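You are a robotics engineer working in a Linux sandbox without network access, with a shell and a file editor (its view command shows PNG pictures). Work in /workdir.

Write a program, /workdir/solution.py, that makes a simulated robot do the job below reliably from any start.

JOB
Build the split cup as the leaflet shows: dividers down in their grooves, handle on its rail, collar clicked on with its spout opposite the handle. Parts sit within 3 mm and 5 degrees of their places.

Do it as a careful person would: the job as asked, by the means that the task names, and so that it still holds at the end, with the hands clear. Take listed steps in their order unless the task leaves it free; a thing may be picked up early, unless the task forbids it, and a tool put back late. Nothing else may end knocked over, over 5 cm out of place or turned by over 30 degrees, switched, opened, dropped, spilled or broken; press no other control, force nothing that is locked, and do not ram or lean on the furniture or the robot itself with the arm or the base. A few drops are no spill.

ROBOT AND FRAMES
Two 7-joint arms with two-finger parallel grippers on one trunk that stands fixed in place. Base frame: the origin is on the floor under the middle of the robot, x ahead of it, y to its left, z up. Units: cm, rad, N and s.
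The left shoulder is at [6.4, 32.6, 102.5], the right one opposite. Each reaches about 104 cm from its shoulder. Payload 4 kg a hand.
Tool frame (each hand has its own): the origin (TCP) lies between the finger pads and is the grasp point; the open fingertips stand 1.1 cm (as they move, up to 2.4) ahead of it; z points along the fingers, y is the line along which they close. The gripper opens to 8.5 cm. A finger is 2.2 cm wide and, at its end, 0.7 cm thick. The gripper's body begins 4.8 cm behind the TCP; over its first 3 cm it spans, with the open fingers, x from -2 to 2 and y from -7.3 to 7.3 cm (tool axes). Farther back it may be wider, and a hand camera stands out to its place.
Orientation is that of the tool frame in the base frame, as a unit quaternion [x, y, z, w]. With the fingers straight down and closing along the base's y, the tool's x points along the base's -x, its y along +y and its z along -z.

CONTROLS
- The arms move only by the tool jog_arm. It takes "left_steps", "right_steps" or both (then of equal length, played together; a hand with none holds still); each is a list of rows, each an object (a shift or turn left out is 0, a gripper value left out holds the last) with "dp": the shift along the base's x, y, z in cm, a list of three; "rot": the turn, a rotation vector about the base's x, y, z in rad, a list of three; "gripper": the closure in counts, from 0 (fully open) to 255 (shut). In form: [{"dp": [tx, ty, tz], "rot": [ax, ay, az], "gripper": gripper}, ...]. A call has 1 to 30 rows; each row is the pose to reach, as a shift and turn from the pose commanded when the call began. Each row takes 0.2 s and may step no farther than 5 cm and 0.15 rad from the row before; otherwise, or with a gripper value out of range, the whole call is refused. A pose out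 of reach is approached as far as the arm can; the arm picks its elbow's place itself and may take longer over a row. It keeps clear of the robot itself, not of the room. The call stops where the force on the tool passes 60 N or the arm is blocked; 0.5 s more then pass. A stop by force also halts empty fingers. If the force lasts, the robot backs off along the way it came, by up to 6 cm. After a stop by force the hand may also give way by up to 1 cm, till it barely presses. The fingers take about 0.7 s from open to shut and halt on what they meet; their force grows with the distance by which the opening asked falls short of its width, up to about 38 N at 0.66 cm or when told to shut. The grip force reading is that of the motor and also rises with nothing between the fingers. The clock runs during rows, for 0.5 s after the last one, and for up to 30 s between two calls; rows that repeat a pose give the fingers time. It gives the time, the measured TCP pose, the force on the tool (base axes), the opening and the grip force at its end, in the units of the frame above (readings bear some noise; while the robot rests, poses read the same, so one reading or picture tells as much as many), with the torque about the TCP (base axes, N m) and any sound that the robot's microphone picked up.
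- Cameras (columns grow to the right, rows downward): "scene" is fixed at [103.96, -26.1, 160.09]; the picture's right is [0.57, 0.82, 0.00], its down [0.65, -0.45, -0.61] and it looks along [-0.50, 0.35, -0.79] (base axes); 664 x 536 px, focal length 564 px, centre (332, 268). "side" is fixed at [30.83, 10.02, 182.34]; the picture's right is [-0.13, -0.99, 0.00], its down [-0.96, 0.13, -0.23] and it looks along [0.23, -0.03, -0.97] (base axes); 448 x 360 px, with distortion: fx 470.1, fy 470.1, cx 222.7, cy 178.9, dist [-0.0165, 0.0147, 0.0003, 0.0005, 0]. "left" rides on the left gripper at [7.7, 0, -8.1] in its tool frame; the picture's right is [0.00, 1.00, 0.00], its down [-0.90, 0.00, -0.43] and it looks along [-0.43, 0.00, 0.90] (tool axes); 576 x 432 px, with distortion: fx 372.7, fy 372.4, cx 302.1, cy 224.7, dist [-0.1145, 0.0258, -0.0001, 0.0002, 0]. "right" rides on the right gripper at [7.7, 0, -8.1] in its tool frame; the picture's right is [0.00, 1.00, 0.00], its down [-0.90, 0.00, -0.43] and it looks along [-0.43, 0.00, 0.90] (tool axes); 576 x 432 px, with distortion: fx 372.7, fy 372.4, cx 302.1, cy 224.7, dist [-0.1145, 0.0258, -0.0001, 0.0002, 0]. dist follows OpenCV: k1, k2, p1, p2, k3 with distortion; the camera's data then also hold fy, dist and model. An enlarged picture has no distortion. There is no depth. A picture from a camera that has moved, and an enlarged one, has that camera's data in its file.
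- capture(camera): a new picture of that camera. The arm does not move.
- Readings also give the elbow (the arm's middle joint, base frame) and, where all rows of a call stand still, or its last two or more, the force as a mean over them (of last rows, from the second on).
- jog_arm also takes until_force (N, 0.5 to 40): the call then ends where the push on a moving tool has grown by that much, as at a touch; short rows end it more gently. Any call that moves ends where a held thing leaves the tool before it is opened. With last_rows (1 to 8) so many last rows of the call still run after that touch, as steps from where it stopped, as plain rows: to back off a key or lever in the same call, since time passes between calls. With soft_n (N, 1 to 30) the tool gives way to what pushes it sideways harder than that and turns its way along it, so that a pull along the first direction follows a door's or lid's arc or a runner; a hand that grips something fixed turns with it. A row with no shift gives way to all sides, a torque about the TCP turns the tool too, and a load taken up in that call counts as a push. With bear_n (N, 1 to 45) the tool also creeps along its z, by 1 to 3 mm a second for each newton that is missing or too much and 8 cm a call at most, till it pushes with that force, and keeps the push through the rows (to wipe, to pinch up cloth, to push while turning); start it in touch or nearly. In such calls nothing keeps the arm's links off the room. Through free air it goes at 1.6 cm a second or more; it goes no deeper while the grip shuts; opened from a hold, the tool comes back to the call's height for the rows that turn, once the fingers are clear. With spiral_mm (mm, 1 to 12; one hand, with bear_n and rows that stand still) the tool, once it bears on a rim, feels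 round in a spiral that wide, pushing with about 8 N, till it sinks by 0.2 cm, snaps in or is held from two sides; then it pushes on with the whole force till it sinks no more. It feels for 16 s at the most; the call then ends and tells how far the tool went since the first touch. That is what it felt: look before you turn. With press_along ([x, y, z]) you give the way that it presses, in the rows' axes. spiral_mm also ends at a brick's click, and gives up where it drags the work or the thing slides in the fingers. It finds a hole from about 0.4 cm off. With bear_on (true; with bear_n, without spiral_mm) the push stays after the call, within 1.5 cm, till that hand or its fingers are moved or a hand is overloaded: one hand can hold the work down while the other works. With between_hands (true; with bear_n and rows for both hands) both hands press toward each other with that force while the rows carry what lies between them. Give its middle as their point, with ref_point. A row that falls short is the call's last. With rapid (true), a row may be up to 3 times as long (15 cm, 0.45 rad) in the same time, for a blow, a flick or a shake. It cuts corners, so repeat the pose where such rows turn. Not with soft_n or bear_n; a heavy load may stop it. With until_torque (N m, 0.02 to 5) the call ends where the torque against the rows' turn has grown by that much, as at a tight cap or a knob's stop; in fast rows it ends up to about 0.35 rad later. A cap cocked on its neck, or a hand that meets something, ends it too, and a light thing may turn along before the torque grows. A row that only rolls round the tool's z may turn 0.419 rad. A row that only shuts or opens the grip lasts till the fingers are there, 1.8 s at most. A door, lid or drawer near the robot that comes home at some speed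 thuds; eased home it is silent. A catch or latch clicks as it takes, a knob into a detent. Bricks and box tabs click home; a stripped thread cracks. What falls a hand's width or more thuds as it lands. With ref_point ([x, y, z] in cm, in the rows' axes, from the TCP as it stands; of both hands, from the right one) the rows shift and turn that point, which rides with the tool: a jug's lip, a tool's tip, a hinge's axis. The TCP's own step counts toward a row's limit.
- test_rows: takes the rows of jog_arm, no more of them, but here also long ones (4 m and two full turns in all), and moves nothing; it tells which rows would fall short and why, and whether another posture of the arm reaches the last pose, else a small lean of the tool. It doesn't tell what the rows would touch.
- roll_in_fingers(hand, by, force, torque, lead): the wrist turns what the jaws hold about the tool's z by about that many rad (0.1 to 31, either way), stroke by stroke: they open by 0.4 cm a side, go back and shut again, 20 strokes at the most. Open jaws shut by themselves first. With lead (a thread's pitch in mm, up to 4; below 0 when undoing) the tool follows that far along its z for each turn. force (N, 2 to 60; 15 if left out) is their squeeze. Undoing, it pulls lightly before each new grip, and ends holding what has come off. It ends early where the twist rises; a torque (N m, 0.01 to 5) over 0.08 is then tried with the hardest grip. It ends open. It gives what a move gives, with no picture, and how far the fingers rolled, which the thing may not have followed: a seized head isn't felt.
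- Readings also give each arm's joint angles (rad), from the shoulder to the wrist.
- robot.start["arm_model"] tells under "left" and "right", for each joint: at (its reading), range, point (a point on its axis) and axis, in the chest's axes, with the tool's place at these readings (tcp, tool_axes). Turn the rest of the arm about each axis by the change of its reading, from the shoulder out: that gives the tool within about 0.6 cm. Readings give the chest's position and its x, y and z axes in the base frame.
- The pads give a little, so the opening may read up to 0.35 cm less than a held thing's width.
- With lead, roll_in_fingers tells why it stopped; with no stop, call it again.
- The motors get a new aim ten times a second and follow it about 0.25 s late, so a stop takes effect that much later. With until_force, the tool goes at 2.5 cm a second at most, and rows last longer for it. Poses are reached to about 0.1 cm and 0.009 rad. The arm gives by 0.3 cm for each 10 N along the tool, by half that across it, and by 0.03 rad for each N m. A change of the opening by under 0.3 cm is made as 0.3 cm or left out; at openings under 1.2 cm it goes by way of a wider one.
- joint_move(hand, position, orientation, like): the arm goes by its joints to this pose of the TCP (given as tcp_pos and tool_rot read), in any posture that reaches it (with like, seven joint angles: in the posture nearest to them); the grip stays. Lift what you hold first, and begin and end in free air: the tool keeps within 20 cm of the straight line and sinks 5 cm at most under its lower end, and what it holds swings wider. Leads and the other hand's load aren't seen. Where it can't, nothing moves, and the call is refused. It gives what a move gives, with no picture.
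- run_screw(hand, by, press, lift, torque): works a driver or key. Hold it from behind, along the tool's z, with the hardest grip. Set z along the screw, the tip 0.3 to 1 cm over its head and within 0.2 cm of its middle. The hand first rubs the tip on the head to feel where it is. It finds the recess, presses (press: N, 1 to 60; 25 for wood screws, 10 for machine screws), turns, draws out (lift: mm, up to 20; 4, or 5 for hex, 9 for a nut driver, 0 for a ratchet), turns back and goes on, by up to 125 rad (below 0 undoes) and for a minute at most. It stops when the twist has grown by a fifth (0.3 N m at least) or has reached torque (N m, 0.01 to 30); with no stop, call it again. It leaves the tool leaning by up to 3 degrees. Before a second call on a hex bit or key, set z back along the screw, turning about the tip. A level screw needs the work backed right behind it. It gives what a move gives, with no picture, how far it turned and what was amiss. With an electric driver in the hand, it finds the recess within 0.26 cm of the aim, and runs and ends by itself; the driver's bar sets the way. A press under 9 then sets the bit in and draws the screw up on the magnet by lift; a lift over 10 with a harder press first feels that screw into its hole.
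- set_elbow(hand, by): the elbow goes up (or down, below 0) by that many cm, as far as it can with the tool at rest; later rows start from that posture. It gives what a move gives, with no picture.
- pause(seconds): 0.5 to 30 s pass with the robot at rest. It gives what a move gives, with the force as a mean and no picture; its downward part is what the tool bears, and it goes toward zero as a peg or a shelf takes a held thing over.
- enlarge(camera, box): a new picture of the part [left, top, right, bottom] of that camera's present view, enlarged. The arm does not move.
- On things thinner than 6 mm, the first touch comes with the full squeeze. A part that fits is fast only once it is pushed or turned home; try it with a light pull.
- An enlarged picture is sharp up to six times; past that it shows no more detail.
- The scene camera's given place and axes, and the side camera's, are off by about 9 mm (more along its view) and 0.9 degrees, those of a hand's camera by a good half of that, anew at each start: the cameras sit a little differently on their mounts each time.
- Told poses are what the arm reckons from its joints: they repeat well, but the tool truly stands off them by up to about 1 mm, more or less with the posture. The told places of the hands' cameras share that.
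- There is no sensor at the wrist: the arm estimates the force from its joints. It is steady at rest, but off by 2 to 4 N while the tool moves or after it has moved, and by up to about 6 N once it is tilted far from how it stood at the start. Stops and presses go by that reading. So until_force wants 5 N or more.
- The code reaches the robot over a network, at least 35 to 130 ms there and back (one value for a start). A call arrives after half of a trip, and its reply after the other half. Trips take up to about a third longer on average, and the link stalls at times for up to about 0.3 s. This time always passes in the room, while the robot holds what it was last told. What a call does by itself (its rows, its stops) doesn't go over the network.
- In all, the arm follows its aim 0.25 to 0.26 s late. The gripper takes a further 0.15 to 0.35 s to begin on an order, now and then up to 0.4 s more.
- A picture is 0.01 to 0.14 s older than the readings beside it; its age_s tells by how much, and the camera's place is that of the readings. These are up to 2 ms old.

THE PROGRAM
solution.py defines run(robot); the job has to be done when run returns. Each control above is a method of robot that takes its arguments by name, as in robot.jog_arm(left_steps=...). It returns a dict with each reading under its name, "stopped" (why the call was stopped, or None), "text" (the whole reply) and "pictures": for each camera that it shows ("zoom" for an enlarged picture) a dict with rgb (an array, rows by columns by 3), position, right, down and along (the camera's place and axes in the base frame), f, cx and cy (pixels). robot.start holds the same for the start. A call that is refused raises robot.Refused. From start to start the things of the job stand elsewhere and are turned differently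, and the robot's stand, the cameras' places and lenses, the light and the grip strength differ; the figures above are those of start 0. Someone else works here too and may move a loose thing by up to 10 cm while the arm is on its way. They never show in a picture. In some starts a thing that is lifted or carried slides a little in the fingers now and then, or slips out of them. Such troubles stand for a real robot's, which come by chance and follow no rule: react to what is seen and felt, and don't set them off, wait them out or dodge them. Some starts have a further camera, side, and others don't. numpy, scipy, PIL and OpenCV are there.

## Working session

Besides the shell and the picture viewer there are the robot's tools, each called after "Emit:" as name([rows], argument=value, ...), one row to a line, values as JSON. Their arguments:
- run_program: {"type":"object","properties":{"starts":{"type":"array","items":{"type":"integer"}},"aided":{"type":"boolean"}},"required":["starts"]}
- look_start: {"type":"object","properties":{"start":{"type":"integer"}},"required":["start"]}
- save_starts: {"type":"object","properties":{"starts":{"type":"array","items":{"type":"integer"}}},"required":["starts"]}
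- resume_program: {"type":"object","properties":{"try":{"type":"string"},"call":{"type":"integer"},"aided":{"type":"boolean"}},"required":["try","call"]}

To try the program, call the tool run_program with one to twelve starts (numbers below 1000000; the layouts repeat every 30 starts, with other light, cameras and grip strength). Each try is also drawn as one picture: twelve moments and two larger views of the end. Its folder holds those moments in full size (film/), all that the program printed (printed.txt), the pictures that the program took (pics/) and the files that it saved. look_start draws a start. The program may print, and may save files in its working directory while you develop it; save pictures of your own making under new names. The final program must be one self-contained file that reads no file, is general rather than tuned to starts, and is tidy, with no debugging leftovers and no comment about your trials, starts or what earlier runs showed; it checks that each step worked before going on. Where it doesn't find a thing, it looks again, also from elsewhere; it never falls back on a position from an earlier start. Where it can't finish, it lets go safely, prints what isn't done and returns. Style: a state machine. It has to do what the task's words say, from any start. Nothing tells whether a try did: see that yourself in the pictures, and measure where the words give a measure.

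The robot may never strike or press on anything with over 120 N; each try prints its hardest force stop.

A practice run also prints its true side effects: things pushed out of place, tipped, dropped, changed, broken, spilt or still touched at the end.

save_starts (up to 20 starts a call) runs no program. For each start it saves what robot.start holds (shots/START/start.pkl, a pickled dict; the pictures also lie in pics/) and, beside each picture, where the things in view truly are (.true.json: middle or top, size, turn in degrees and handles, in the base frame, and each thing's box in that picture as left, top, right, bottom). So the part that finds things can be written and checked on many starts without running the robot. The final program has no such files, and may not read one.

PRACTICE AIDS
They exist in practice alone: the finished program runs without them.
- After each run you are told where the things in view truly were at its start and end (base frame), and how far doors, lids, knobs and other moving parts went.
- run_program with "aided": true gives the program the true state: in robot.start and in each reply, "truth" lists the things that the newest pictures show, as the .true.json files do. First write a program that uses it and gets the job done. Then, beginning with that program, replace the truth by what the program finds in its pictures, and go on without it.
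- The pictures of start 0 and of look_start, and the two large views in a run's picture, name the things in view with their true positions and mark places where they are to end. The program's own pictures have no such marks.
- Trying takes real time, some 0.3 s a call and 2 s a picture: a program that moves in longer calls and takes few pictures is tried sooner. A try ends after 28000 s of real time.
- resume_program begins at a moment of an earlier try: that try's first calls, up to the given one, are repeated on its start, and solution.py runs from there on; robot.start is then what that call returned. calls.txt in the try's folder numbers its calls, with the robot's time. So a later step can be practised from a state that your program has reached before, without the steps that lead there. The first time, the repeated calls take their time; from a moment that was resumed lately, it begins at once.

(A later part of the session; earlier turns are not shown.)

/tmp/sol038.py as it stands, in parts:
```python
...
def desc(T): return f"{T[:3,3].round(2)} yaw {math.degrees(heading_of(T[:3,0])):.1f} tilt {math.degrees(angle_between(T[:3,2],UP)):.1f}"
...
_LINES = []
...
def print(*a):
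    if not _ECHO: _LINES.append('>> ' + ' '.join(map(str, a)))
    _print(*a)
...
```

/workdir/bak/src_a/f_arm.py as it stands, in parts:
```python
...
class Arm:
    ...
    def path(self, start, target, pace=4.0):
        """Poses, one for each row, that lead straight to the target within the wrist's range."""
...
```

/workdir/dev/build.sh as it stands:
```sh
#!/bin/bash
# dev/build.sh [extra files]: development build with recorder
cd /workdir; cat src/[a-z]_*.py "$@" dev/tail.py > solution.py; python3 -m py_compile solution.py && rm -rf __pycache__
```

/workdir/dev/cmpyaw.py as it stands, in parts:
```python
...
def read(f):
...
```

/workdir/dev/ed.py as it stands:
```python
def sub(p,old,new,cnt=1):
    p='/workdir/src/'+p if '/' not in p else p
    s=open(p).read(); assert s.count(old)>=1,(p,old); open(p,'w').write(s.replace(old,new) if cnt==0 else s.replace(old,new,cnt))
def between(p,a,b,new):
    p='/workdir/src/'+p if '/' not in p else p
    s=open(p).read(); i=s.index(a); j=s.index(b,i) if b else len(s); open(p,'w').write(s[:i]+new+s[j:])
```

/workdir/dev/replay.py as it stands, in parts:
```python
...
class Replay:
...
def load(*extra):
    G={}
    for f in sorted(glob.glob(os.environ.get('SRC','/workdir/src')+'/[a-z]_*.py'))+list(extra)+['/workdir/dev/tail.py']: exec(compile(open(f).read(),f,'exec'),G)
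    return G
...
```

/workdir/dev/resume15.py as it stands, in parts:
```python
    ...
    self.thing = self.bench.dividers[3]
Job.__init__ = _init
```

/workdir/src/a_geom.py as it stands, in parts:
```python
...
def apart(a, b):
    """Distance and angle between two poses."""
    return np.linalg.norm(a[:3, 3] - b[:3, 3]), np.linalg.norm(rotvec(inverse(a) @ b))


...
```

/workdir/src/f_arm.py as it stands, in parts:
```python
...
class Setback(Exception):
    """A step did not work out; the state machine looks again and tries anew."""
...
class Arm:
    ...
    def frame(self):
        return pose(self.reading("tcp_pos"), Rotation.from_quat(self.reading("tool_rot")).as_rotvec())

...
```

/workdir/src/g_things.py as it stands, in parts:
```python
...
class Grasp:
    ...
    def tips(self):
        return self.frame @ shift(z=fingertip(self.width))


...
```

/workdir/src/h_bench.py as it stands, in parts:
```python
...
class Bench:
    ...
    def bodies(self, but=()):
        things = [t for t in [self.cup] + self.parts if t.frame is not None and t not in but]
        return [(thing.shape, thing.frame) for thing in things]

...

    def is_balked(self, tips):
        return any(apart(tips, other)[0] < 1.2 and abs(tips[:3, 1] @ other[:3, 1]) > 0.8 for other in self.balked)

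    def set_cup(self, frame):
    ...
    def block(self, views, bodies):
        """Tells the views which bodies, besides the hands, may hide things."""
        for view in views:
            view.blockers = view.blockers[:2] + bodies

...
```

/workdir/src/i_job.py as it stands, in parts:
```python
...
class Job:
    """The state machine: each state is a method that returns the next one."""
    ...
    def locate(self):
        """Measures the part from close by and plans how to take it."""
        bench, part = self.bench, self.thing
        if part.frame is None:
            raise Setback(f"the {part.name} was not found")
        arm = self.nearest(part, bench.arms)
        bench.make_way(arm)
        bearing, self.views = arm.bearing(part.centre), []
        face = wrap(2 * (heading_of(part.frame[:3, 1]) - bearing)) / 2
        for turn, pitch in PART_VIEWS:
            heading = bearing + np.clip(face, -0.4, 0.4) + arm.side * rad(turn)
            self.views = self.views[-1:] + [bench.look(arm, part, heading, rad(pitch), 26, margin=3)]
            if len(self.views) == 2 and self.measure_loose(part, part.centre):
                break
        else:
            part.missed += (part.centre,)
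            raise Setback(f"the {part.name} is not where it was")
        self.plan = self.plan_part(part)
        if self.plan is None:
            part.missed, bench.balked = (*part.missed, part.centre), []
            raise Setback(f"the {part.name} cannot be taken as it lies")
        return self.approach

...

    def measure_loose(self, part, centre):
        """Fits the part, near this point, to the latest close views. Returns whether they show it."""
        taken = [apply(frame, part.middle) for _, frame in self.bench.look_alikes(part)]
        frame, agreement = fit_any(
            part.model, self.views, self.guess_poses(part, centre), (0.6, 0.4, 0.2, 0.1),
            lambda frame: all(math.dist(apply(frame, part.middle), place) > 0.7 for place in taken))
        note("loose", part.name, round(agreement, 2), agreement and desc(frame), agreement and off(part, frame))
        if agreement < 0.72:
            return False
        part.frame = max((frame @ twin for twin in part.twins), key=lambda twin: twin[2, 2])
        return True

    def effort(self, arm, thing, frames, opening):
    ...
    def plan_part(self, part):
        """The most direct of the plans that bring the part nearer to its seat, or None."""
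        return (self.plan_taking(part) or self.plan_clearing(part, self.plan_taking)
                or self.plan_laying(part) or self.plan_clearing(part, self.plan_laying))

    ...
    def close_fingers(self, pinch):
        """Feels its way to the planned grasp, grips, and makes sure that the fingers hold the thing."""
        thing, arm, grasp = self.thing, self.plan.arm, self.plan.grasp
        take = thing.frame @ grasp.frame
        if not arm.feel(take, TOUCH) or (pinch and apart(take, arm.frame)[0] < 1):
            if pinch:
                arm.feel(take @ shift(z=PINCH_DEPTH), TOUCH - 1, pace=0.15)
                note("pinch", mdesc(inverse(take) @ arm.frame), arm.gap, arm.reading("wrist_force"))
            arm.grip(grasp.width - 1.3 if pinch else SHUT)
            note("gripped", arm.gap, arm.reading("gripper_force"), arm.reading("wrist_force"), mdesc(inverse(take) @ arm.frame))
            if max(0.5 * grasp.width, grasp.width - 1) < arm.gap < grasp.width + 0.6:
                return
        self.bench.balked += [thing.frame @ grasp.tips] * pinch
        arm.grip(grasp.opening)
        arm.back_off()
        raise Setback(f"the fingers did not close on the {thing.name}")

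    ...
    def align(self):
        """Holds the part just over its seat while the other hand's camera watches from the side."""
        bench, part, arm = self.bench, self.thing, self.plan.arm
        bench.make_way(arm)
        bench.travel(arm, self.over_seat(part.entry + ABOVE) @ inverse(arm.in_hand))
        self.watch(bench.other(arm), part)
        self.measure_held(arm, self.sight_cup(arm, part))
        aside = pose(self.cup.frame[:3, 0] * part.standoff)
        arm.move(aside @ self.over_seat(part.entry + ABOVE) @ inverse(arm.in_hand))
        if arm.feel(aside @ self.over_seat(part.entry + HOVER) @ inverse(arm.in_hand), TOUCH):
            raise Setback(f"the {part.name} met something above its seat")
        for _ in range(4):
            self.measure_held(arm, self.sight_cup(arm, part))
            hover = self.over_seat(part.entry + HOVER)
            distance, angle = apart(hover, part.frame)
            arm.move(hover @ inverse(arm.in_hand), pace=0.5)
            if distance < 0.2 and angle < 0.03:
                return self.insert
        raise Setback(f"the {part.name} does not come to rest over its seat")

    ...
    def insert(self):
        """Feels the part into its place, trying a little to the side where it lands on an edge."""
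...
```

View /tmp/m.png

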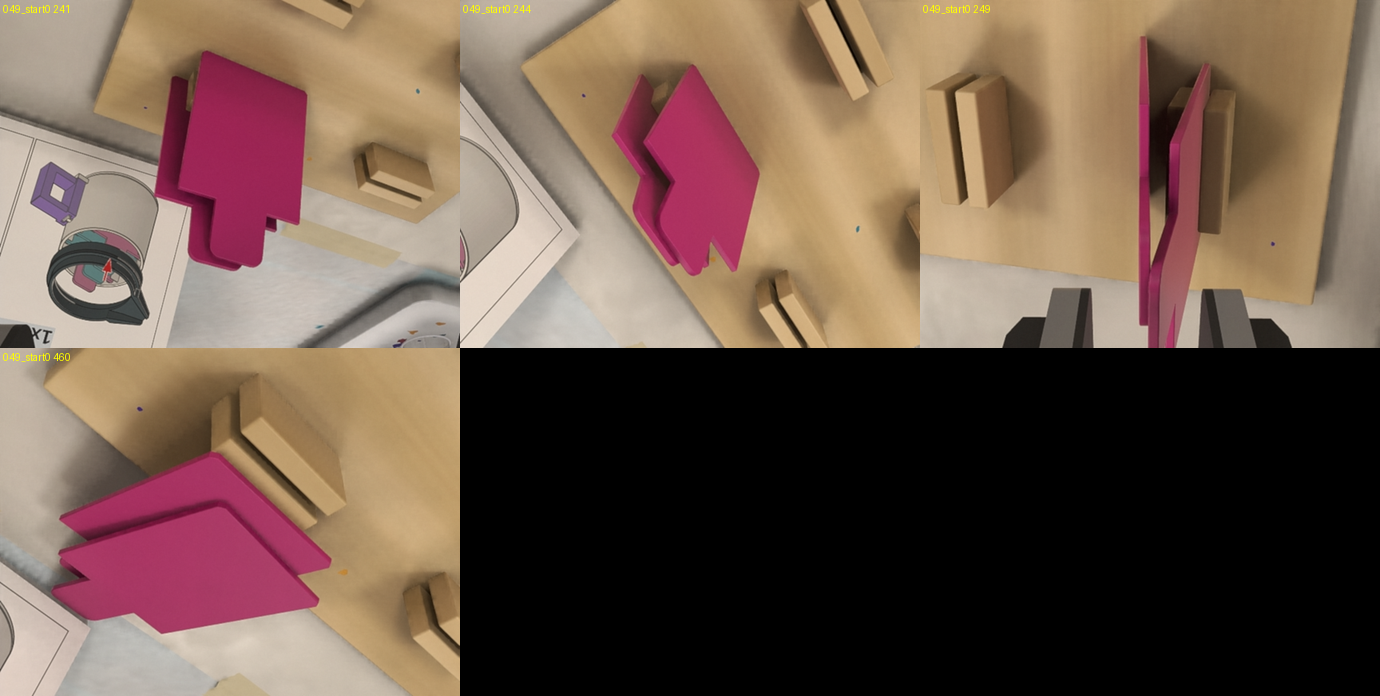

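```bash
cd /workdir && cat src/d_fit.py | sed -n 1,258p; cat dev/replay.py dev/dbg.py
```

```text
# ---------------------------------------------------------------- pictures and model fitting

class View:
    """An undistorted picture with its camera's told pose and the bodies that may hide things."""

    def __init__(self, picture, mount, blockers=()):
        axes = np.stack([picture["right"], picture["down"], picture["along"]], 1)
        self.told = pose(picture["position"], rotvec(axes))
        self.rgb = np.asarray(picture["rgb"], np.float32)
        self.f = picture["f"]
        self.centre = np.array([picture["cx"], picture["cy"]]) - 0.5
        self.mount = mount
        self.play = np.zeros(6)
        self.looseness = 1.0
        self.blockers = list(blockers)
        self.layers = {}

    @property
    def camera(self):
        return self.told @ self.mount.error @ pose(self.play[:3], self.play[3:])

    def pixels(self, local):
        return self.centre + self.f * local[..., :2] / np.maximum(local[..., 2:], 0.1)

    def project(self, points):
        return self.pixels(apply(inverse(self.camera), points))

    def ray(self, pixel):
        return unit(self.camera[:3, :3] @ np.r_[(pixel - self.centre) / self.f, 1.0])

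    def inside(self, pixels, margin=3):
        size = np.array(self.rgb.shape[1::-1])
        return ((pixels > margin) & (pixels < size - 1 - margin)).all(-1)

    def layer(self, channel, blur):
        key = (tuple(channel), blur)
        if key not in self.layers:
            self.layers[key] = cv2.GaussianBlur(self.rgb @ channel, (0, 0), blur)
        return self.layers[key]

    def unblocked(self, points, owner):
        return in_sight(self.camera[:3, 3], points, [b for b in self.blockers if b[0] is not owner])


def in_sight(eye, points, bodies):
    """Whether each point is clear of all (shape, frame) bodies as seen from the eye."""
    clear = np.ones(len(points), bool)
    for shape, frame in bodies:
        back = inverse(frame)
        clear &= ~shape.crossed(apply(back, eye), apply(back, points), 0.995)
    return clear


class Mount:
    """How a camera truly sits relative to its told pose, and how it sees white."""

    def __init__(self):
        self.error = np.eye(4)
        self.white = None


def lookup(image, pixels):
    pixels = pixels.astype(np.float32)
    return cv2.remap(image, pixels[..., 0], pixels[..., 1], cv2.INTER_LINEAR,
                     borderMode=cv2.BORDER_REPLICATE)


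class Edges(NamedTuple):
    """The edges of a shape, or some groups of them, and the shape's place in a model."""

    shape: Shape
    groups: tuple = None
    place: np.ndarray = np.eye(4)


def visible_edges(edges, frame, view):
    """Edge samples in sight: their points (model frame), picture normals and whether signed.

    A signed normal points to the darker side, or on an outline away from the thing.
    """
    shape, groups, frame = edges.shape, edges.groups, frame @ edges.place
    local = inverse(view.camera) @ frame
    eye = inverse(local)[:3, 3]
    index = np.arange(len(shape.points))
    if groups is not None:
        index = index[np.isin(shape.groups, groups)]
    points, tangents, radii = shape.points[index], shape.tangents[index], shape.radii[index]
    reach = np.linalg.norm(points - eye, axis=1)
    across = np.cross((points - eye) / reach[:, None], tangents)
    openness = np.linalg.norm(across, axis=1)
    across /= np.maximum(openness, 1e-6)[:, None]
    keep = (openness > 0.15) & view.inside(view.pixels(apply(local, points)))
    if shape.outline_only:
        plus = shape.crossed(eye, points + across * 0.015, 9)
        keep &= plus != shape.crossed(eye, points - across * 0.015, 9)
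        across[plus] *= -1
        points = points + across * radii[:, None]
        keep &= ~shape.crossed(eye, points + across * 0.15, 9)
        signed = np.ones(len(points), bool)
    else:
        side = (across * shape.dark_sides[index]).sum(1)
        across[side < 0] *= -1
        signed = side != 0
        keep &= ~(shape.crossed(eye, points + across * 0.03, 1 - 0.15 / reach)
                  & shape.crossed(eye, points - across * 0.03, 1 - 0.15 / reach))
    keep &= view.unblocked(apply(frame, points), shape)
    points, tangents, across = points[keep], tangents[keep], across[keep]
    here = view.pixels(apply(local, points))
    along = view.pixels(apply(local, points + 0.01 * tangents)) - here
    normals = along[:, ::-1] * [1, -1] / np.linalg.norm(along, axis=1, keepdims=True)
    outward = view.pixels(apply(local, points + 0.01 * across)) - here
    normals *= np.where((normals * outward).sum(1) < 0, -1, 1)[:, None]
    return apply(edges.place, points), normals, signed[keep]


def edge_profiles(shape, view, pixels, normals, signed, reach, blur):
    """Edge strength at whole-pixel steps from -reach to reach along each normal."""
    steps = np.arange(-reach - 1, reach + 2)[None, :, None]
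    line = pixels[:, None] + normals[:, None] * steps
    along = (normals[:, ::-1] * [1, -1])[:, None] * max(1.5, blur)
    image = view.layer(shape.channel, blur)
    values = sum(lookup(image, line + k * along) for k in (-1, 0, 1)) / 3
    fall = (values[:, :-2] - values[:, 2:]) * blur
    return np.where(signed[:, None], np.maximum(fall, 0), np.abs(fall))


class Matches:
    """For each edge sample seen in a view, the strongest picture edges within `span` cm."""

    def __init__(self, edges, frame, view, span):
        self.view, shape = view, edges.shape
        self.points, self.normals, signed = visible_edges(edges, frame, view)
        self.scale = view.f / np.linalg.norm(frame[:3, 3] - view.camera[:3, 3])
        if len(self.points) == 0:
            return
        reach = max(4, round(span * self.scale))
        pixels = view.project(apply(frame, self.points))
        blur = 1.0 if reach < 12 else 1.6
        strength = edge_profiles(shape, view, pixels, self.normals, signed, reach, blur)
        before, middle, after = strength[:, :-2], strength[:, 1:-1], strength[:, 2:]
        floor = 6.0 if shape.outline_only else 1.5
        peaks = np.where((middle >= before) & (middle > after) & (middle > floor), middle, 0)
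        exact = np.arange(1 - reach, reach) + 0.5 * (before - after) / np.minimum(
            before - 2 * middle + after, -1e-6)
        best = np.argsort(-peaks, 1)[:, :3]
        peaks = np.take_along_axis(peaks, best, 1)
        self.targets = (pixels * self.normals).sum(1)[:, None] + np.take_along_axis(exact, best, 1)
        self.targets[peaks == 0] = 1e6
        self.trust = peaks / (peaks[:, :1] + floor)

    def misses(self, local, width):
        """Distance in pixels from each sample to its likeliest edge, and a weight for it."""
        miss = (self.view.pixels(local) * self.normals).sum(1)[:, None] - self.targets
        weight = self.trust / (1 + (miss / width) ** 2) ** 2
        pick = weight.argmax(1)[:, None]
        return np.take_along_axis(miss, pick, 1)[:, 0], np.take_along_axis(weight, pick, 1)[:, 0]


FREE = (3.0, 3.0, 3.0, 0.5, 0.5, 0.5)
UPRIGHT = (3.0, 3.0, 3.0, 1e-4, 1e-4, 0.05)
UNTURNED = (3.0, 3.0, 3.0, 1e-4, 1e-4, 1e-4)
TILTED = (3.0, 3.0, 3.0, 0.3, 0.3, 1e-4)
FIXED = (0.01, 0.01, 0.01, 1e-4, 1e-4, 1e-4)
TOLD_SPREAD = (0.025, 0.025, 0.025, 5e-4, 5e-4, 5e-4)
MOUNT_SPREAD = (0.5, 0.5, 1.0, 0.008, 0.008, 0.008)
DAMPING = 2000.0


def fit(model, views, guess, spread, spans, pivot=None, mount=None, register=False):
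    """Pose of a model (a list of Edges) that lays it on the pictures, and the share that agrees.

    `spread` is how far the pose may differ from the guess, along and about the axes of `pivot`
    (a frame in the model). Each picture's told pose has a little play, which `register` keeps.
    With `mount`, that camera's mounting error is fitted too.
    """
    pivot = np.eye(4) if pivot is None else pivot
    frame, agreement = guess @ pivot, 0.0
    for span in spans:
        slack = np.repeat([30 if mount and span > 0.3 else 1, 1], 3)
        told = [TOLD_SPREAD * slack * view.looseness for view in views]
        firmness = np.concatenate([spread, MOUNT_SPREAD] + told) ** -2.0
        found = [Matches(edges, frame @ inverse(pivot), view, span) for view in views for edges in model]
        for narrowing in (0.7, 0.5, 0.35, 0.25, 0.25):
            drift = inverse(guess @ pivot) @ frame
            error = mount.error if mount else np.eye(4)
            state = np.concatenate([drift[:3, 3], rotvec(drift), error[:3, 3], rotvec(error)]
                                   + [view.play for view in views])
            matrix, slope = np.diag(firmness), firmness * state
            agreeing = seen = 0
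            for match in [match for match in found if len(match.points)]:
                k, points = views.index(match.view), apply(inverse(pivot), match.points)
                to_camera = inverse(match.view.camera) @ frame
                local = apply(to_camera, points)
                miss, weight = match.misses(local, max(1.2, narrowing * span * match.scale))
                agreeing += (np.abs(miss) < max(1.3, 0.04 * match.scale)).sum()
                seen += len(miss)
                by_point = np.c_[match.normals, -(match.normals * local[:, :2]).sum(1) / local[:, 2]]
                by_point *= match.view.f / local[:, 2:]
                by_shift = by_point @ to_camera[:3, :3]
                by_camera = -np.c_[by_point, np.cross(local, by_point)]
                rows = np.zeros((len(miss), len(state)))
                rows[:, :6] = np.c_[by_shift, np.cross(points, by_shift)]
                rows[:, 6:12] = by_camera * (match.view.mount is mount)
                rows[:, 12 + 6 * k:18 + 6 * k] = by_camera
                matrix += rows.T @ (rows * weight[:, None])
                slope += rows.T @ (miss * weight)
            matrix[range(3, 6), range(3, 6)] += DAMPING
            step = -np.linalg.solve(matrix, slope)
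            frame = frame @ pose(step[:3], step[3:6])
            for view, change in zip(views, step[12:].reshape(-1, 6)):
                view.play = view.play + change
            if mount:
                mount.error = mount.error @ pose(step[6:9], step[9:12])
            agreement = agreeing / max(seen, 20 * len(views))
    for view in views:
        if register:
            view.told, view.looseness = view.camera @ inverse(view.mount.error), 0.3
        view.play = np.zeros(6)
    return frame @ inverse(pivot), agreement


def agreement_at(model, views, frame):
    return fit(model, views, frame, FIXED, (0.15,))[1]


def best_fit(fits):
    return max(fits, key=lambda result: result[1])


def fit_any(model, views, guesses, spans, allowed=lambda frame: True):
    """The best allowed fit of a loose thing; the guesses are tried in turn until one fits well."""
    fits = [(None, 0)]
    for guess in guesses:
        tried = [fit(model, views, guess, FREE, wide + spans) for wide in ((), (1.0,))]
        fits += [(frame, agreement) for frame, agreement in tried if allowed(frame)]
        if best_fit(fits)[1] > 0.8:
            break
    return best_fit(fits)


def edge_score(edges, frame, views, blur):
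    """Mean edge strength under those of the edges that are in sight at this pose."""
    values = [np.zeros(10)]
    for view in views:
        points, normals, signed = visible_edges(edges, frame, view)
        if len(points):
            pixels = view.project(apply(frame, points))
            strength = edge_profiles(edges.shape, view, pixels, normals, signed, 0, blur)
            values.append(np.sqrt(strength[:, 0]))
    return np.concatenate(values).mean()


def best_turn(model, frame, views, blur=2.0):
    """The pose, turned about its own z, at which the model's edges show most strongly."""
    return max((frame @ spin(z=turn) for turn in np.arange(0, 2 * math.pi, rad(1.5))),
               key=lambda turned: sum(edge_score(edges, turned, views, blur) for edges in model))


"""Replays a recorded try against the present sources (as long as the calls stay the same)."""
import os,pickle,glob,sys,numpy as np
from PIL import Image
class Refused(Exception): pass
class End(BaseException): pass
class Replay:
    replay=True; Refused=Refused
    def __init__(s,run,stop=None):
        run=sorted(glob.glob(f'/workdir/runs/{run}*'),key=len)[0]
        s.start,s.log=pickle.load(open(run+'/rec.pkl','rb')); s.i=0; s.stop=stop
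        n=sum(len(r['pictures']) for _,_,r in s.log if isinstance(r,dict))
        s.files=sorted(glob.glob(run+'/pics/*.png'),key=lambda f:int(f.split('/')[-1].split('_')[0]))[-n:] if n else []; k=0
        for _,_,r in s.log:
            if isinstance(r,dict):
                for p in r['pictures'].values(): p['file']=s.files[k]; k+=1
    def picture(s,n):
        p=list(s.log[n-1][2]['pictures'].values())[0]; return {**p,'rgb':np.array(Image.open(p['file']).convert('RGB'))}
    def readings(s,n):
        return next((r for _,_,r in s.log[:n][::-1] if isinstance(r,dict) and 't' in r),s.start)
    def __getattr__(s,name):
        def f(**kw):
            if s.i>=len(s.log) or s.i==s.stop: raise End('end')
            if s.log[s.i][0]!=name and os.environ.get('LOOSE'):
                if name=='jog_arm': return {**s.readings(s.i),'pictures':{}}
                if name=='test_rows': return {'text':'every row is in reach','pictures':{}}
                j=s.i
                while j<len(s.log)-1 and s.log[j][0]!=name: j+=1
                if j-s.i<=2: s.i=j
            n,k,r=s.log[s.i]; s.i+=1
            if n!=name: raise End(f'diverged at call {s.i}: {name} for {n}')
            if isinstance(r,str): raise Refused(r)
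            return {**r,'pictures':{c:s.picture(s.i) for c in r['pictures']}}
        return f
def load(*extra):
    G={}
    for f in sorted(glob.glob(os.environ.get('SRC','/workdir/src')+'/[a-z]_*.py'))+list(extra)+['/workdir/dev/tail.py']: exec(compile(open(f).read(),f,'exec'),G)
    return G
if __name__=='__main__':
    G=load(*sys.argv[3:])
    try: G['run'](Replay(sys.argv[1],int(sys.argv[2]) if len(sys.argv)>2 else None))
    except End as e: print(e)
"""python3 dev/dbg.py RUN CALL: replays up to CALL, and hooks fit() to keep its arguments."""
import sys; sys.path.insert(0,'/workdir/dev')
from replay import *
from show import show
import cv2,io,contextlib,copy
def hook(run,stop=None,quiet=True):
    G=load(); fits=[]; f0=G['fit']
    def fit(shape,views,guess,*a,**k):
        pre=[(v.told.copy(),v.mount.error.copy()) for v in views]
        r=f0(shape,views,guess,*a,**k)
        fits.append(dict(n=G['_REC'].n,shape=shape,views=list(views),guess=guess,a=a,k=k,frame=r[0],ag=r[1],pre=pre,post=[v.camera.copy() for v in views])); return r
    G['fit']=fit; R=Replay(run,stop); J=G['Job']; i0=J.__init__
    def init(s,robot): i0(s,robot); G['job']=s
    J.__init__=init
    buf=io.StringIO()
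    try:
        with contextlib.redirect_stdout(buf) if quiet else contextlib.nullcontext(): G['run'](R)
    except End as e: print(e)
    G['fit']=f0; G['out']=buf.getvalue()
    return G,fits
def overlay(G,view,shape,frames,cam=None,groups=None):
    im=view.rgb.astype(np.uint8).copy(); told=view.told
    if cam is not None: view.told=cam@np.linalg.inv(view.mount.error)
    for frame,col in zip(frames,((0,255,0),(255,0,0),(0,0,255))):
      for e in shape:
        p,n,i=G['visible_edges'](e,frame,view)
        for q in view.project(G['apply'](frame,p)): cv2.circle(im,(int(round(q[0]*16)),int(round(q[1]*16))),20,col,-1,cv2.LINE_AA,4)
    view.told=told
    return im
def draw(G,fits,cols=3,scale=1.0):
    ims=[];lab=[]
    for f in fits:
        for v,c in zip(f['views'],f['post']): ims.append(overlay(G,v,f['shape'],[f['frame']],c)); lab.append(f"{f['n']} {f['ag']:.2f}")
    show(ims,cols=cols,scale=scale,labels=lab)
if __name__=='__main__':
    ns=[int(x) for x in sys.argv[2].split(',')]
    G,fits=hook(sys.argv[1],max(ns))
    draw(G,[[f for f in fits if f['n']==n][-1] for n in ns],cols=int(sys.argv[3]) if len(sys.argv)>3 else 3,scale=float(sys.argv[4]) if len(sys.argv)>4 else 1.0)
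```

```bash
cd /workdir/dev && cat > /tmp/t0.py <<'E'
import sys,os; sys.path.insert(0,'/workdir/dev')
import replay
from replay import *
import io,contextlib,time
def upto(run,stop,*extra):
    G=load(*extra); J=G['Job']; i0=J.__init__
    def init(s,robot): i0(s,robot); G['job']=s
    J.__init__=init
    try:
        with contextlib.redirect_stdout(io.StringIO()): G['run'](Replay(run,stop))
    except End as e: print(e)
    return G
G=upto(sys.argv[1],int(sys.argv[2]),'/workdir/dev/inject_div.py'); globals().update(G)
b=job.bench; part=job.thing
print([(p.name,p.seated,p.frame is not None and desc(p.frame)) for p in b.dividers], len(job.views))
for other in b.dividers:
    if other is not part and not other.seated:
        b.block(job.views,b.bodies(but=[other])); t=time.process_time()
        print(job.measure_loose(other,part.centre), _LINES[-1], time.process_time()-t)
E
(python3 /tmp/t0.py 049_start0 244 2>&1 | tail -5) & (python3 /tmp/t0.py 049_start0 460 2>&1 | tail -5); wait
```

```text
end
[('teal divider', np.True_, '[59.    6.47 76.35] yaw -115.9 tilt 0.0'), ('teal divider', np.True_, '[57.38  7.26 76.35] yaw -115.9 tilt 0.0'), ('pink divider', False, '[63.4  31.69 76.74] yaw 89.8 tilt 13.2'), ('pink divider', False, '[71.5  32.91 79.71] yaw -140.0 tilt 90.0')] 2
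[245] loose pink divider 0.97 [65.61 30.82 76.8 ] yaw -90.8 tilt 2.2 <off [ 0.02  0.03 -0.11] -0.8 true tilt 2>
True [245] loose pink divider 0.97 [65.61 30.82 76.8 ] yaw -90.8 tilt 2.2 <off [ 0.02  0.03 -0.11] -0.8 true tilt 2> 0.8808072650000014
end
[('teal divider', np.True_, '[58.06 -0.2  76.34] yaw -133.3 tilt 0.0'), ('teal divider', np.True_, '[56.75  1.03 76.34] yaw -133.3 tilt 0.0'), ('pink divider', False, '[64.87 31.25 79.36] yaw 89.8 tilt 108.6'), ('pink divider', False, '[66.29 32.85 79.54] yaw 86.3 tilt 107.8')] 2
[461] loose pink divider 0.99 [66.3  32.93 79.17] yaw 85.1 tilt 106.2 <off [ 0.07  0.05 -0.11] 0.1 true tilt 106>
True [461] loose pink divider 0.99 [66.3  32.93 79.17] yaw 85.1 tilt 106.2 <off [ 0.07  0.05 -0.11] 0.1 true tilt 106> 0.9794541489999915
```

```bash
cd /workdir/dev && python3 - <<'E'
from ed import *
sub('h_bench.py','''    def is_balked(self, tips):
        return any(apart(tips, other)[0] < 1.2 and abs(tips[:3, 1] @ other[:3, 1]) > 0.8 for other in self.balked)
''','''    def is_in_slot(self, frame):
        return frame is not None and frame[2, 2] > 0.99 and any(
            math.dist(frame[:3, 3], slot[:3, 3]) < 0.6 for slot in self.slots)

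    def is_balked(self, tips):
        return any(apart(tips, other)[0] < 1.2 and abs(tips[:3, 1] @ other[:3, 1]) > 0.8
                   for other in self.balked)
''')
sub('i_job.py','''            raise Setback(f"the {part.name} is not where it was")
        self.plan = self.plan_part(part)
''','''            raise Setback(f"the {part.name} is not where it was")
        self.measure_neighbours(part)
        self.plan = self.plan_part(part)
''')
sub('i_job.py','''    def measure_loose(self, part, centre):
''','''    def measure_loose(self, part, centre, enough=0.72):
''')
sub('i_job.py','''        if agreement < 0.72:
            return False
        part.frame = max((frame @ twin for twin in part.twins), key=lambda twin: twin[2, 2])
        return True
''','''        if agreement + 0.15 * self.bench.is_in_slot(frame) < enough:
            return False
        part.frame = max((frame @ twin for twin in part.twins), key=lambda twin: twin[2, 2])
        return True

    def measure_neighbours(self, part):
        """Where a divider has fallen, looks for one that touches the part and may hide behind it."""
        bench = self.bench
        for other in bench.dividers:
            if other is not part and not other.seated and not (bench.is_in_slot(part.frame)
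                                                               and bench.is_in_slot(other.frame)):
                bench.block(self.views, bench.bodies(but=(other,)))
                self.measure_loose(other, part.centre, enough=0.87)
''')
sub('i_job.py','''            if max(0.5 * grasp.width, grasp.width - 1) < arm.gap < grasp.width + 0.6:
''','''            if -min(0.5 * grasp.width, 1) < arm.gap - grasp.width < min(0.8 * grasp.width, 0.6):
''')
sub('i_job.py','''            distance, angle = apart(hover, part.frame)
''','''            distance, angle = apart(hover, arm.aim @ arm.in_hand)
''')
E
cat mkresume.py resume.py; grep -n "STATE\|setback\|INJECTED" ../runs/048_start21/notes.txt | awk '/INJECTED/{p=1} p' | head -14;  grep -n "STATE\|setback\|INJECTED" ../runs/048_start29/notes.txt | awk '/INJECTED/{p=1} p' | head -30
```

```text
"""python3 dev/mkresume.py RUN[:CALL]...: writes dev/resume.py, a shim that goes on from the first drop of these tries."""
import sys,re,pickle
table={}
for a in sys.argv[1:]:
    run,_,call=a.partition(':')
    t=open(f'/workdir/runs/{run}/notes.txt').read()
    n=int(call or re.search(r'slipped out[^\n]*\n\[(\d+)\] STATE recover',t)[1])
    seated=len([m for m in re.finditer(r'\[(\d+)\] check (?:teal|pink|handle)[a-z ]*([\d.]+)',t) if int(m[1])<=n and float(m[2])>0.5])
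    s,log=pickle.load(open(f'/workdir/runs/{run}/rec.pkl','rb'))
    r=next(r for _,_,r in log[:n][::-1] if isinstance(r,dict) and 't' in r)
    slots=[([float(x) for x in m[1].split()],float(m[2])) for m in re.finditer(r'coarse \w+ divider \S+ \[(.*?)\] yaw (\S+)',t[:t.index('STATE locate')])][-4:]
    table[tuple(list(r['left_tcp_pos'])+list(r['right_tcp_pos']))]=(seated,slots,{m[1]:([float(x) for x in m[2].split()],[float(x) for x in m[3].split()]) for m in re.finditer(r'mount (\w+) t \[(.*?)\] r \[(.*?)\]',t)},[([float(x) for x in m[2].split()],float(m[3])) for m in re.finditer(r'\[(\d+)\] mount .*?r \[.*?\] \S+ \[(.*?)\] yaw (\S+)',t) if int(m[1])<=n][-1])
    print(run,'call',n,'seated',seated, [l[:90] for l in open(f'/workdir/runs/{run}/calls.txt') if re.match(rf'\s*{n}\b',l)])
open('/workdir/dev/resume.py','w').write(f'''

# dev only: begin from a resumed try, and stop when the part in work is seated
_TABLE = {table!r}
_job_init, _choose = Job.__init__, Job.choose
def _init(self, robot):
    here = list(robot.start['left_tcp_pos']) + list(robot.start['right_tcp_pos'])
    n, slots, mounts, cup = _TABLE[min(_TABLE, key=lambda k: math.dist(k, here))]; self._n = n
    pics = {{h: robot.capture(camera=h)['pictures'][h] for h in ('left', 'right')}}
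    robot.start = {{**robot.start, 'pictures': pics,
                   'arm_model': {{h: {{'point': [None, [5.6, 33.36 * k, 0.0]]}} for h, k in (('left', 1), ('right', -1))}}}}
    _job_init(self, robot)
    for d in self.bench.parts[:n]: d.seated = True
    for arm in self.bench.arms:
        arm.mount.error = pose(mounts[arm.name][0], np.radians(mounts[arm.name][1])); self.calibrated.append(arm)
    self.bench.set_cup(pose(cup[0], UP * rad(cup[1]))); self.cup.seat = self.cup.frame; self.bench.table = cup[0][2]
    self.bench.grid = Grid((45, -60), (80, 60), 0.5)
    self.thing = self.bench.parts[n]
    self.patience = 5
    self.bench.slots = [pose(p, UP * rad(y)) for p, y in slots]
    for arm in self.bench.arms:
        if arm.aim[2, 3] < 104: arm.follow(straight(arm.aim, arm.within_reach(shift(z=104 - arm.aim[2, 3]) @ arm.aim), 2))
def choose(self):
    b = self.bench
    return self.finish if b.parts[self._n].seated and self._n < 5 else _choose(self)
Job.__init__, Job.choose = _init, choose
''')


# dev only: begin from a resumed try, and stop when the part in work is seated
_TABLE = {(53.9, 14.52, 98.73, 61.69, 5.94, 90.74): (0, [([70.78, 37.5, 76.6], 90.0), ([61.78, 26.0, 76.6], 90.0), ([61.78, 37.5, 76.6], -90.0), ([70.28, 26.0, 76.6], 90.0)], {'left': ([0.16, 0.38, -0.62], [-0.24, -0.13, -0.38]), 'right': ([-0.43, 0.17, 1.95], [0.75, 0.16, -0.3])}, ([61.36, 7.91, 76.03], -113.7))}
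_job_init, _choose = Job.__init__, Job.choose
def _init(self, robot):
    here = list(robot.start['left_tcp_pos']) + list(robot.start['right_tcp_pos'])
    n, slots, mounts, cup = _TABLE[min(_TABLE, key=lambda k: math.dist(k, here))]; self._n = n
    pics = {h: robot.capture(camera=h)['pictures'][h] for h in ('left', 'right')}
    robot.start = {**robot.start, 'pictures': pics,
                   'arm_model': {h: {'point': [None, [5.6, 33.36 * k, 0.0]]} for h, k in (('left', 1), ('right', -1))}}
    _job_init(self, robot)
    for d in self.bench.parts[:n]: d.seated = True
    for arm in self.bench.arms:
        arm.mount.error = pose(mounts[arm.name][0], np.radians(mounts[arm.name][1])); self.calibrated.append(arm)
    self.bench.set_cup(pose(cup[0], UP * rad(cup[1]))); self.cup.seat = self.cup.frame; self.bench.table = cup[0][2]
    self.bench.grid = Grid((45, -60), (80, 60), 0.5)
    self.thing = self.bench.parts[n]
    self.patience = 5
    self.bench.slots = [pose(p, UP * rad(y)) for p, y in slots]
    for arm in self.bench.arms:
        if arm.aim[2, 3] < 104: arm.follow(straight(arm.aim, arm.within_reach(shift(z=104 - arm.aim[2, 3]) @ arm.aim), 2))
def choose(self):
    b = self.bench
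    return self.finish if b.parts[self._n].seated and self._n < 5 else _choose(self)
Job.__init__, Job.choose = _init, choose
95:[115] INJECTED at [70.79  9.97 87.49] yaw 65.1 tilt 0.2
97:>> setback in align: the teal divider has slipped out of the fingers
98:[116] STATE recover teal divider t 190.9
100:[118] STATE survey teal divider t 194.4
117:[141] STATE inspect teal divider t 218.4
134:[153] STATE choose teal divider t 235.5
135:[153] STATE locate teal divider t 235.5
139:[159] STATE approach teal divider t 253.0
143:[164] STATE pick teal divider t 261.2
146:[167] STATE align teal divider t 268.0
153:[183] STATE insert teal divider t 288.4
156:[188] STATE check teal divider t 299.6
161:[195] STATE choose teal divider t 307.4
162:[195] STATE locate teal divider t 307.4
148:[191] INJECTED at [72.12 22.6  81.85] yaw 89.3 tilt 0.1
150:>> setback in align: the pink divider has slipped out of the fingers
151:[192] STATE recover pink divider t 293.8
153:[195] STATE survey pink divider t 298.5
168:[219] STATE inspect pink divider t 321.0
181:[228] STATE choose pink divider t 335.0
182:[228] STATE locate pink divider t 335.0
189:>> setback in locate: the pink divider cannot be taken as it lies
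190:[238] STATE recover pink divider t 365.4
192:[241] STATE survey pink divider t 372.2
207:[266] STATE inspect pink divider t 397.4
220:[275] STATE choose pink divider t 408.8
221:[275] STATE locate pink divider t 408.8
227:[285] STATE approach pink divider t 435.3
231:[290] STATE pick pink divider t 443.2
234:[293] STATE align pink divider t 449.8
241:[307] STATE insert pink divider t 466.1
244:[312] STATE check pink divider t 477.6
249:[317] STATE choose pink divider t 482.8
250:[317] STATE locate pink divider t 482.8
254:[325] STATE approach pink divider t 491.5
258:[330] STATE slide pink divider t 501.4
261:[335] STATE locate pink divider t 510.8
265:[342] STATE approach pink divider t 519.1
269:[347] STATE pick pink divider t 527.3
273:>> setback in pick: the fingers did not close on the pink divider
274:[352] STATE recover pink divider t 535.8
276:[355] STATE survey pink divider t 541.9
290:[378] STATE inspect pink divider t 564.4
302:[387] STATE choose pink divider t 573.7
```

```bash
cd /workdir/dev && grep -n "STATE\|setback\|INJECTED\|loose " ../runs/048_start21/notes.txt | awk '/\[195\]/{p=1} p' | head -40 | cut -c1-170; python3 mkresume.py 048_start29:317 049_start0:199
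```

```text
161:[195] STATE choose teal divider t 307.4
162:[195] STATE locate teal divider t 307.4
165:[204] loose teal divider 0.96 [74.02 15.51 76.79] yaw 48.3 tilt 93.5 <off [-0.01 -0.09 -0.03] 0.3 true tilt 93>
166:[204] STATE approach teal divider t 325.3
170:[209] STATE slide teal divider t 335.5
173:[214] STATE locate teal divider t 343.2
176:[220] loose teal divider 1.0 [74.05 16.54 76.85] yaw 33.7 tilt 93.7 <off [ 0.   -0.05  0.01] -0.3 true tilt 94>
177:[220] STATE approach teal divider t 349.4
181:[227] STATE pick teal divider t 364.2
185:>> setback in pick: the fingers did not close on the teal divider
186:[232] STATE recover teal divider t 372.9
188:[236] STATE survey teal divider t 380.9
204:[262] STATE inspect teal divider t 407.0
210:[274] loose teal divider 0.48 [72.07 15.78 80.16] yaw 29.4 tilt 90.1 <off [-2.33 -1.04  3.65] -4.6 true tilt 94>
220:[274] STATE choose teal divider t 423.2
221:[274] STATE locate teal divider t 423.2
224:[283] loose teal divider 0.99 [74.13 16.51 76.77] yaw 33.5 tilt 93.6 <off [ 0.07 -0.09 -0.07] -0.5 true tilt 94>
226:>> setback in locate: the teal divider cannot be taken as it lies
227:[283] STATE recover teal divider t 459.7
229:[286] STATE survey teal divider t 468.7
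245:[310] STATE inspect teal divider t 494.6
251:[322] loose teal divider 0.46 [72.4  15.95 79.93] yaw 29.0 tilt 90.0 <off [-2.02 -0.89  3.43] -5.0 true tilt 94>
261:[322] STATE choose teal divider t 508.8
262:[322] STATE locate teal divider t 508.8
265:[331] loose teal divider 0.99 [74.17 16.51 76.77] yaw 33.5 tilt 93.6 <off [ 0.11 -0.09 -0.06] -0.5 true tilt 94>
267:>> setback in locate: the teal divider cannot be taken as it lies
268:[331] STATE recover teal divider t 541.5
270:[334] STATE survey teal divider t 549.9
286:[359] STATE inspect teal divider t 574.8
292:[372] loose teal divider 0.48 [72.27 15.85 80.02] yaw 29.3 tilt 90.1 <off [-2.14 -0.98  3.51] -4.7 true tilt 94>
302:[372] STATE choose teal divider t 590.7
303:[372] STATE locate teal divider t 590.7
306:[381] loose teal divider 0.99 [74.14 16.51 76.77] yaw 33.6 tilt 93.6 <off [ 0.08 -0.08 -0.07] -0.4 true tilt 94>
308:>> setback in locate: the teal divider cannot be taken as it lies
309:[381] STATE recover teal divider t 625.4
311:[384] STATE survey teal divider t 633.1
327:[409] STATE inspect teal divider t 658.5
333:[421] loose teal divider 0.46 [72.3  15.9  80.03] yaw 28.6 tilt 89.9 <off [-2.16 -0.95  3.54] -5.4 true tilt 94>
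343:[421] STATE choose teal divider t 676.2
344:[421] STATE locate teal divider t 676.2
048_start29 call 317 seated 3 ['317 482.8 s jog_arm\n']
049_start0 call 199 seated 2 ['199 272.8 s jog_arm\n']
```

```bash
cd /workdir/dev && python3 - <<'E'
s=open('mkresume.py').read()
s=s.replace("if int(m[1])<=n][-1])\n","if int(m[1])<=n][-1],float(re.findall(r' edge (\\S+) ',t)[-1]))\n")
s=s.replace("n, slots, mounts, cup =","n, slots, mounts, cup, edge =")
s=s.replace("    self.patience = 5\n","    self.patience = 12; self.bench.edge = edge\n")
s=s.replace("Job.__init__, Job.choose = _init, choose","Job.__init__ = _init")
open('mkresume.py','w').write(s)
E
python3 mkresume.py 048_start29:317 049_start0:199 048_start21:195 && cd .. && dev/build.sh dev/resume.py && echo ok
```

```text
048_start29 call 317 seated 3 ['317 482.8 s jog_arm\n']
049_start0 call 199 seated 2 ['199 272.8 s jog_arm\n']
048_start21 call 195 seated 1 ['195 307.4 s jog_arm\n']
ok
```

Emit:
resume_program(try="048_start21", call=195, aided=true)

```text
start 21: the program ran to its end; ended at 870 s after 338 calls; force stops 0; side effects: none; picture: runs/050_start21/film.png
truly, at the start (base frame, cm): white split cup middle [71.2, 4.9, 80.2], turned -123.0 degrees; narrow pink divider middle [68.2, 35.3, 82.2], turned -90.0 degrees; wide teal divider middle [68.2, 23.7, 82.2], turned -90.0 degrees; wide teal divider middle [76.7, 35.3, 82.2], turned -90.0 degrees; narrow pink divider middle [76.7, 23.7, 82.2], turned -90.0 degrees; purple cup handle middle [64.4, -7.2, 79.4], turned -118.0 degrees; grey spout collar middle [72.6, -24.0, 78.2], turned -90.0 degrees; cup parts board middle [70.9, -17.4, 76.4], turned -85.0 degrees
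truly, at the end (base frame, cm): white split cup middle [67.4, 2.8, 80.2], turned -110.0 degrees; narrow pink divider middle [70.0, 2.3, 81.7], turned -110.0 degrees; wide teal divider middle [66.8, 3.7, 81.7], turned -110.0 degrees; wide teal divider middle [68.4, 2.9, 81.7], turned -110.0 degrees; narrow pink divider middle [65.2, 4.2, 81.7], turned -110.0 degrees; purple cup handle middle [65.2, -3.0, 79.9], turned -110.0 degrees; grey spout collar middle [67.9, 4.2, 84.6], turned -110.0 degrees
truly, parts that move: kitchen scale tare button slides from 0 (shut) to 2 (open) mm: -0 at the start, -0 to -0 on the way, -0 at the end; spinner switch turns from -12 (shut) to 12 (open) degrees: -12 at the start, -12 to -12 on the way, -12 at the end
the split cup is built
cpu 82
```

Emit:
resume_program(try="048_start29", call=317, aided=true)

```text
start 29: the program ran to its end; ended at 1034 s after 329 calls; force stops 0; side effects: none; picture: runs/051_start29/film.png
truly, at the start (base frame, cm): white split cup middle [72.1, 4.0, 80.2], turned -78.0 degrees; narrow pink divider middle [66.5, 32.1, 82.2], turned -90.0 degrees; wide teal divider middle [66.4, 20.5, 82.2], turned -90.0 degrees; wide teal divider middle [75.0, 32.0, 82.2], turned -90.0 degrees; narrow pink divider middle [74.9, 20.4, 82.2], turned -90.0 degrees; purple cup handle middle [63.2, -20.5, 79.4], turned 76.0 degrees; grey spout collar middle [71.9, -33.0, 78.1], turned -164.0 degrees
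truly, at the end (base frame, cm): white split cup middle [68.5, -0.5, 80.2], turned -114.0 degrees; narrow pink divider middle [66.3, 1.1, 81.7], turned -114.0 degrees; wide teal divider middle [69.5, -0.4, 81.7], turned -114.0 degrees; wide teal divider middle [67.9, 0.5, 81.7], turned -114.0 degrees; narrow pink divider middle [71.0, -1.1, 81.7], turned -114.0 degrees; purple cup handle middle [66.0, -6.2, 79.9], turned -114.0 degrees; grey spout collar middle [69.1, 0.9, 84.6], turned -113.0 degrees
truly, parts that move: kitchen scale tare button slides from 0 (shut) to 2 (open) mm: -0 at the start, -0 to -0 on the way, -0 at the end; spinner switch turns from -12 (shut) to 12 (open) degrees: -12 at the start, -12 to -12 on the way, -12 at the end
the split cup is built
cpu 72
```

Emit:
resume_program(try="049_start0", call=199, aided=true)

```text
start 0: the program ran to its end; ended at 1286 s after 703 calls; force stops 0; side effects: none; picture: runs/052_start0/film.png
truly, at the start (base frame, cm): white split cup middle [65.1, 11.1, 80.2], turned -109.0 degrees; narrow pink divider middle [57.2, 42.4, 82.2], turned -90.0 degrees; wide teal divider middle [57.1, 30.8, 82.2], turned -90.0 degrees; wide teal divider middle [65.7, 42.4, 82.2], turned -90.0 degrees; narrow pink divider middle [65.6, 30.8, 82.2], turned -90.0 degrees; purple cup handle middle [55.7, -16.7, 79.4], turned -80.0 degrees; grey spout collar middle [67.2, -19.9, 78.2], turned -25.0 degrees; divider stand middle [61.1, 36.6, 77.6], turned -90.0 degrees; cup parts board middle [59.7, -12.1, 76.4], turned -89.0 degrees
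truly, at the end (base frame, cm): white split cup middle [57.8, 6.5, 80.2], turned -122.0 degrees; narrow pink divider middle [60.3, 5.6, 81.7], turned -122.0 degrees; wide teal divider middle [58.9, 6.5, 81.7], turned -122.0 degrees; wide teal divider middle [57.3, 7.4, 81.7], turned -122.0 degrees; narrow pink divider middle [55.9, 8.4, 81.7], turned -122.0 degrees; purple cup handle middle [54.5, 1.2, 79.9], turned -122.0 degrees; grey spout collar middle [58.6, 7.8, 84.6], turned -119.0 degrees; divider stand middle [63.0, 33.0, 77.6], turned -88.0 degrees
setback in approach: no clear way for the left arm to [59. 32. 84.]
setback in approach: no clear way for the left arm to [59. 32. 83.]
setback in approach: no clear way for the left arm to [60. 32. 86.]
setback in approach: no clear way for the left arm to [59. 32. 84.]
setback in approach: no clear way for the left arm to [59. 32. 83.]
setback in approach: no clear way for the left arm to [60. 32. 86.]
setback in approach: no clear way for the left arm to [59. 32. 84.]
setback in pick: the pink divider has slipped out of the fingers
the split cup is built
cpu 265
```

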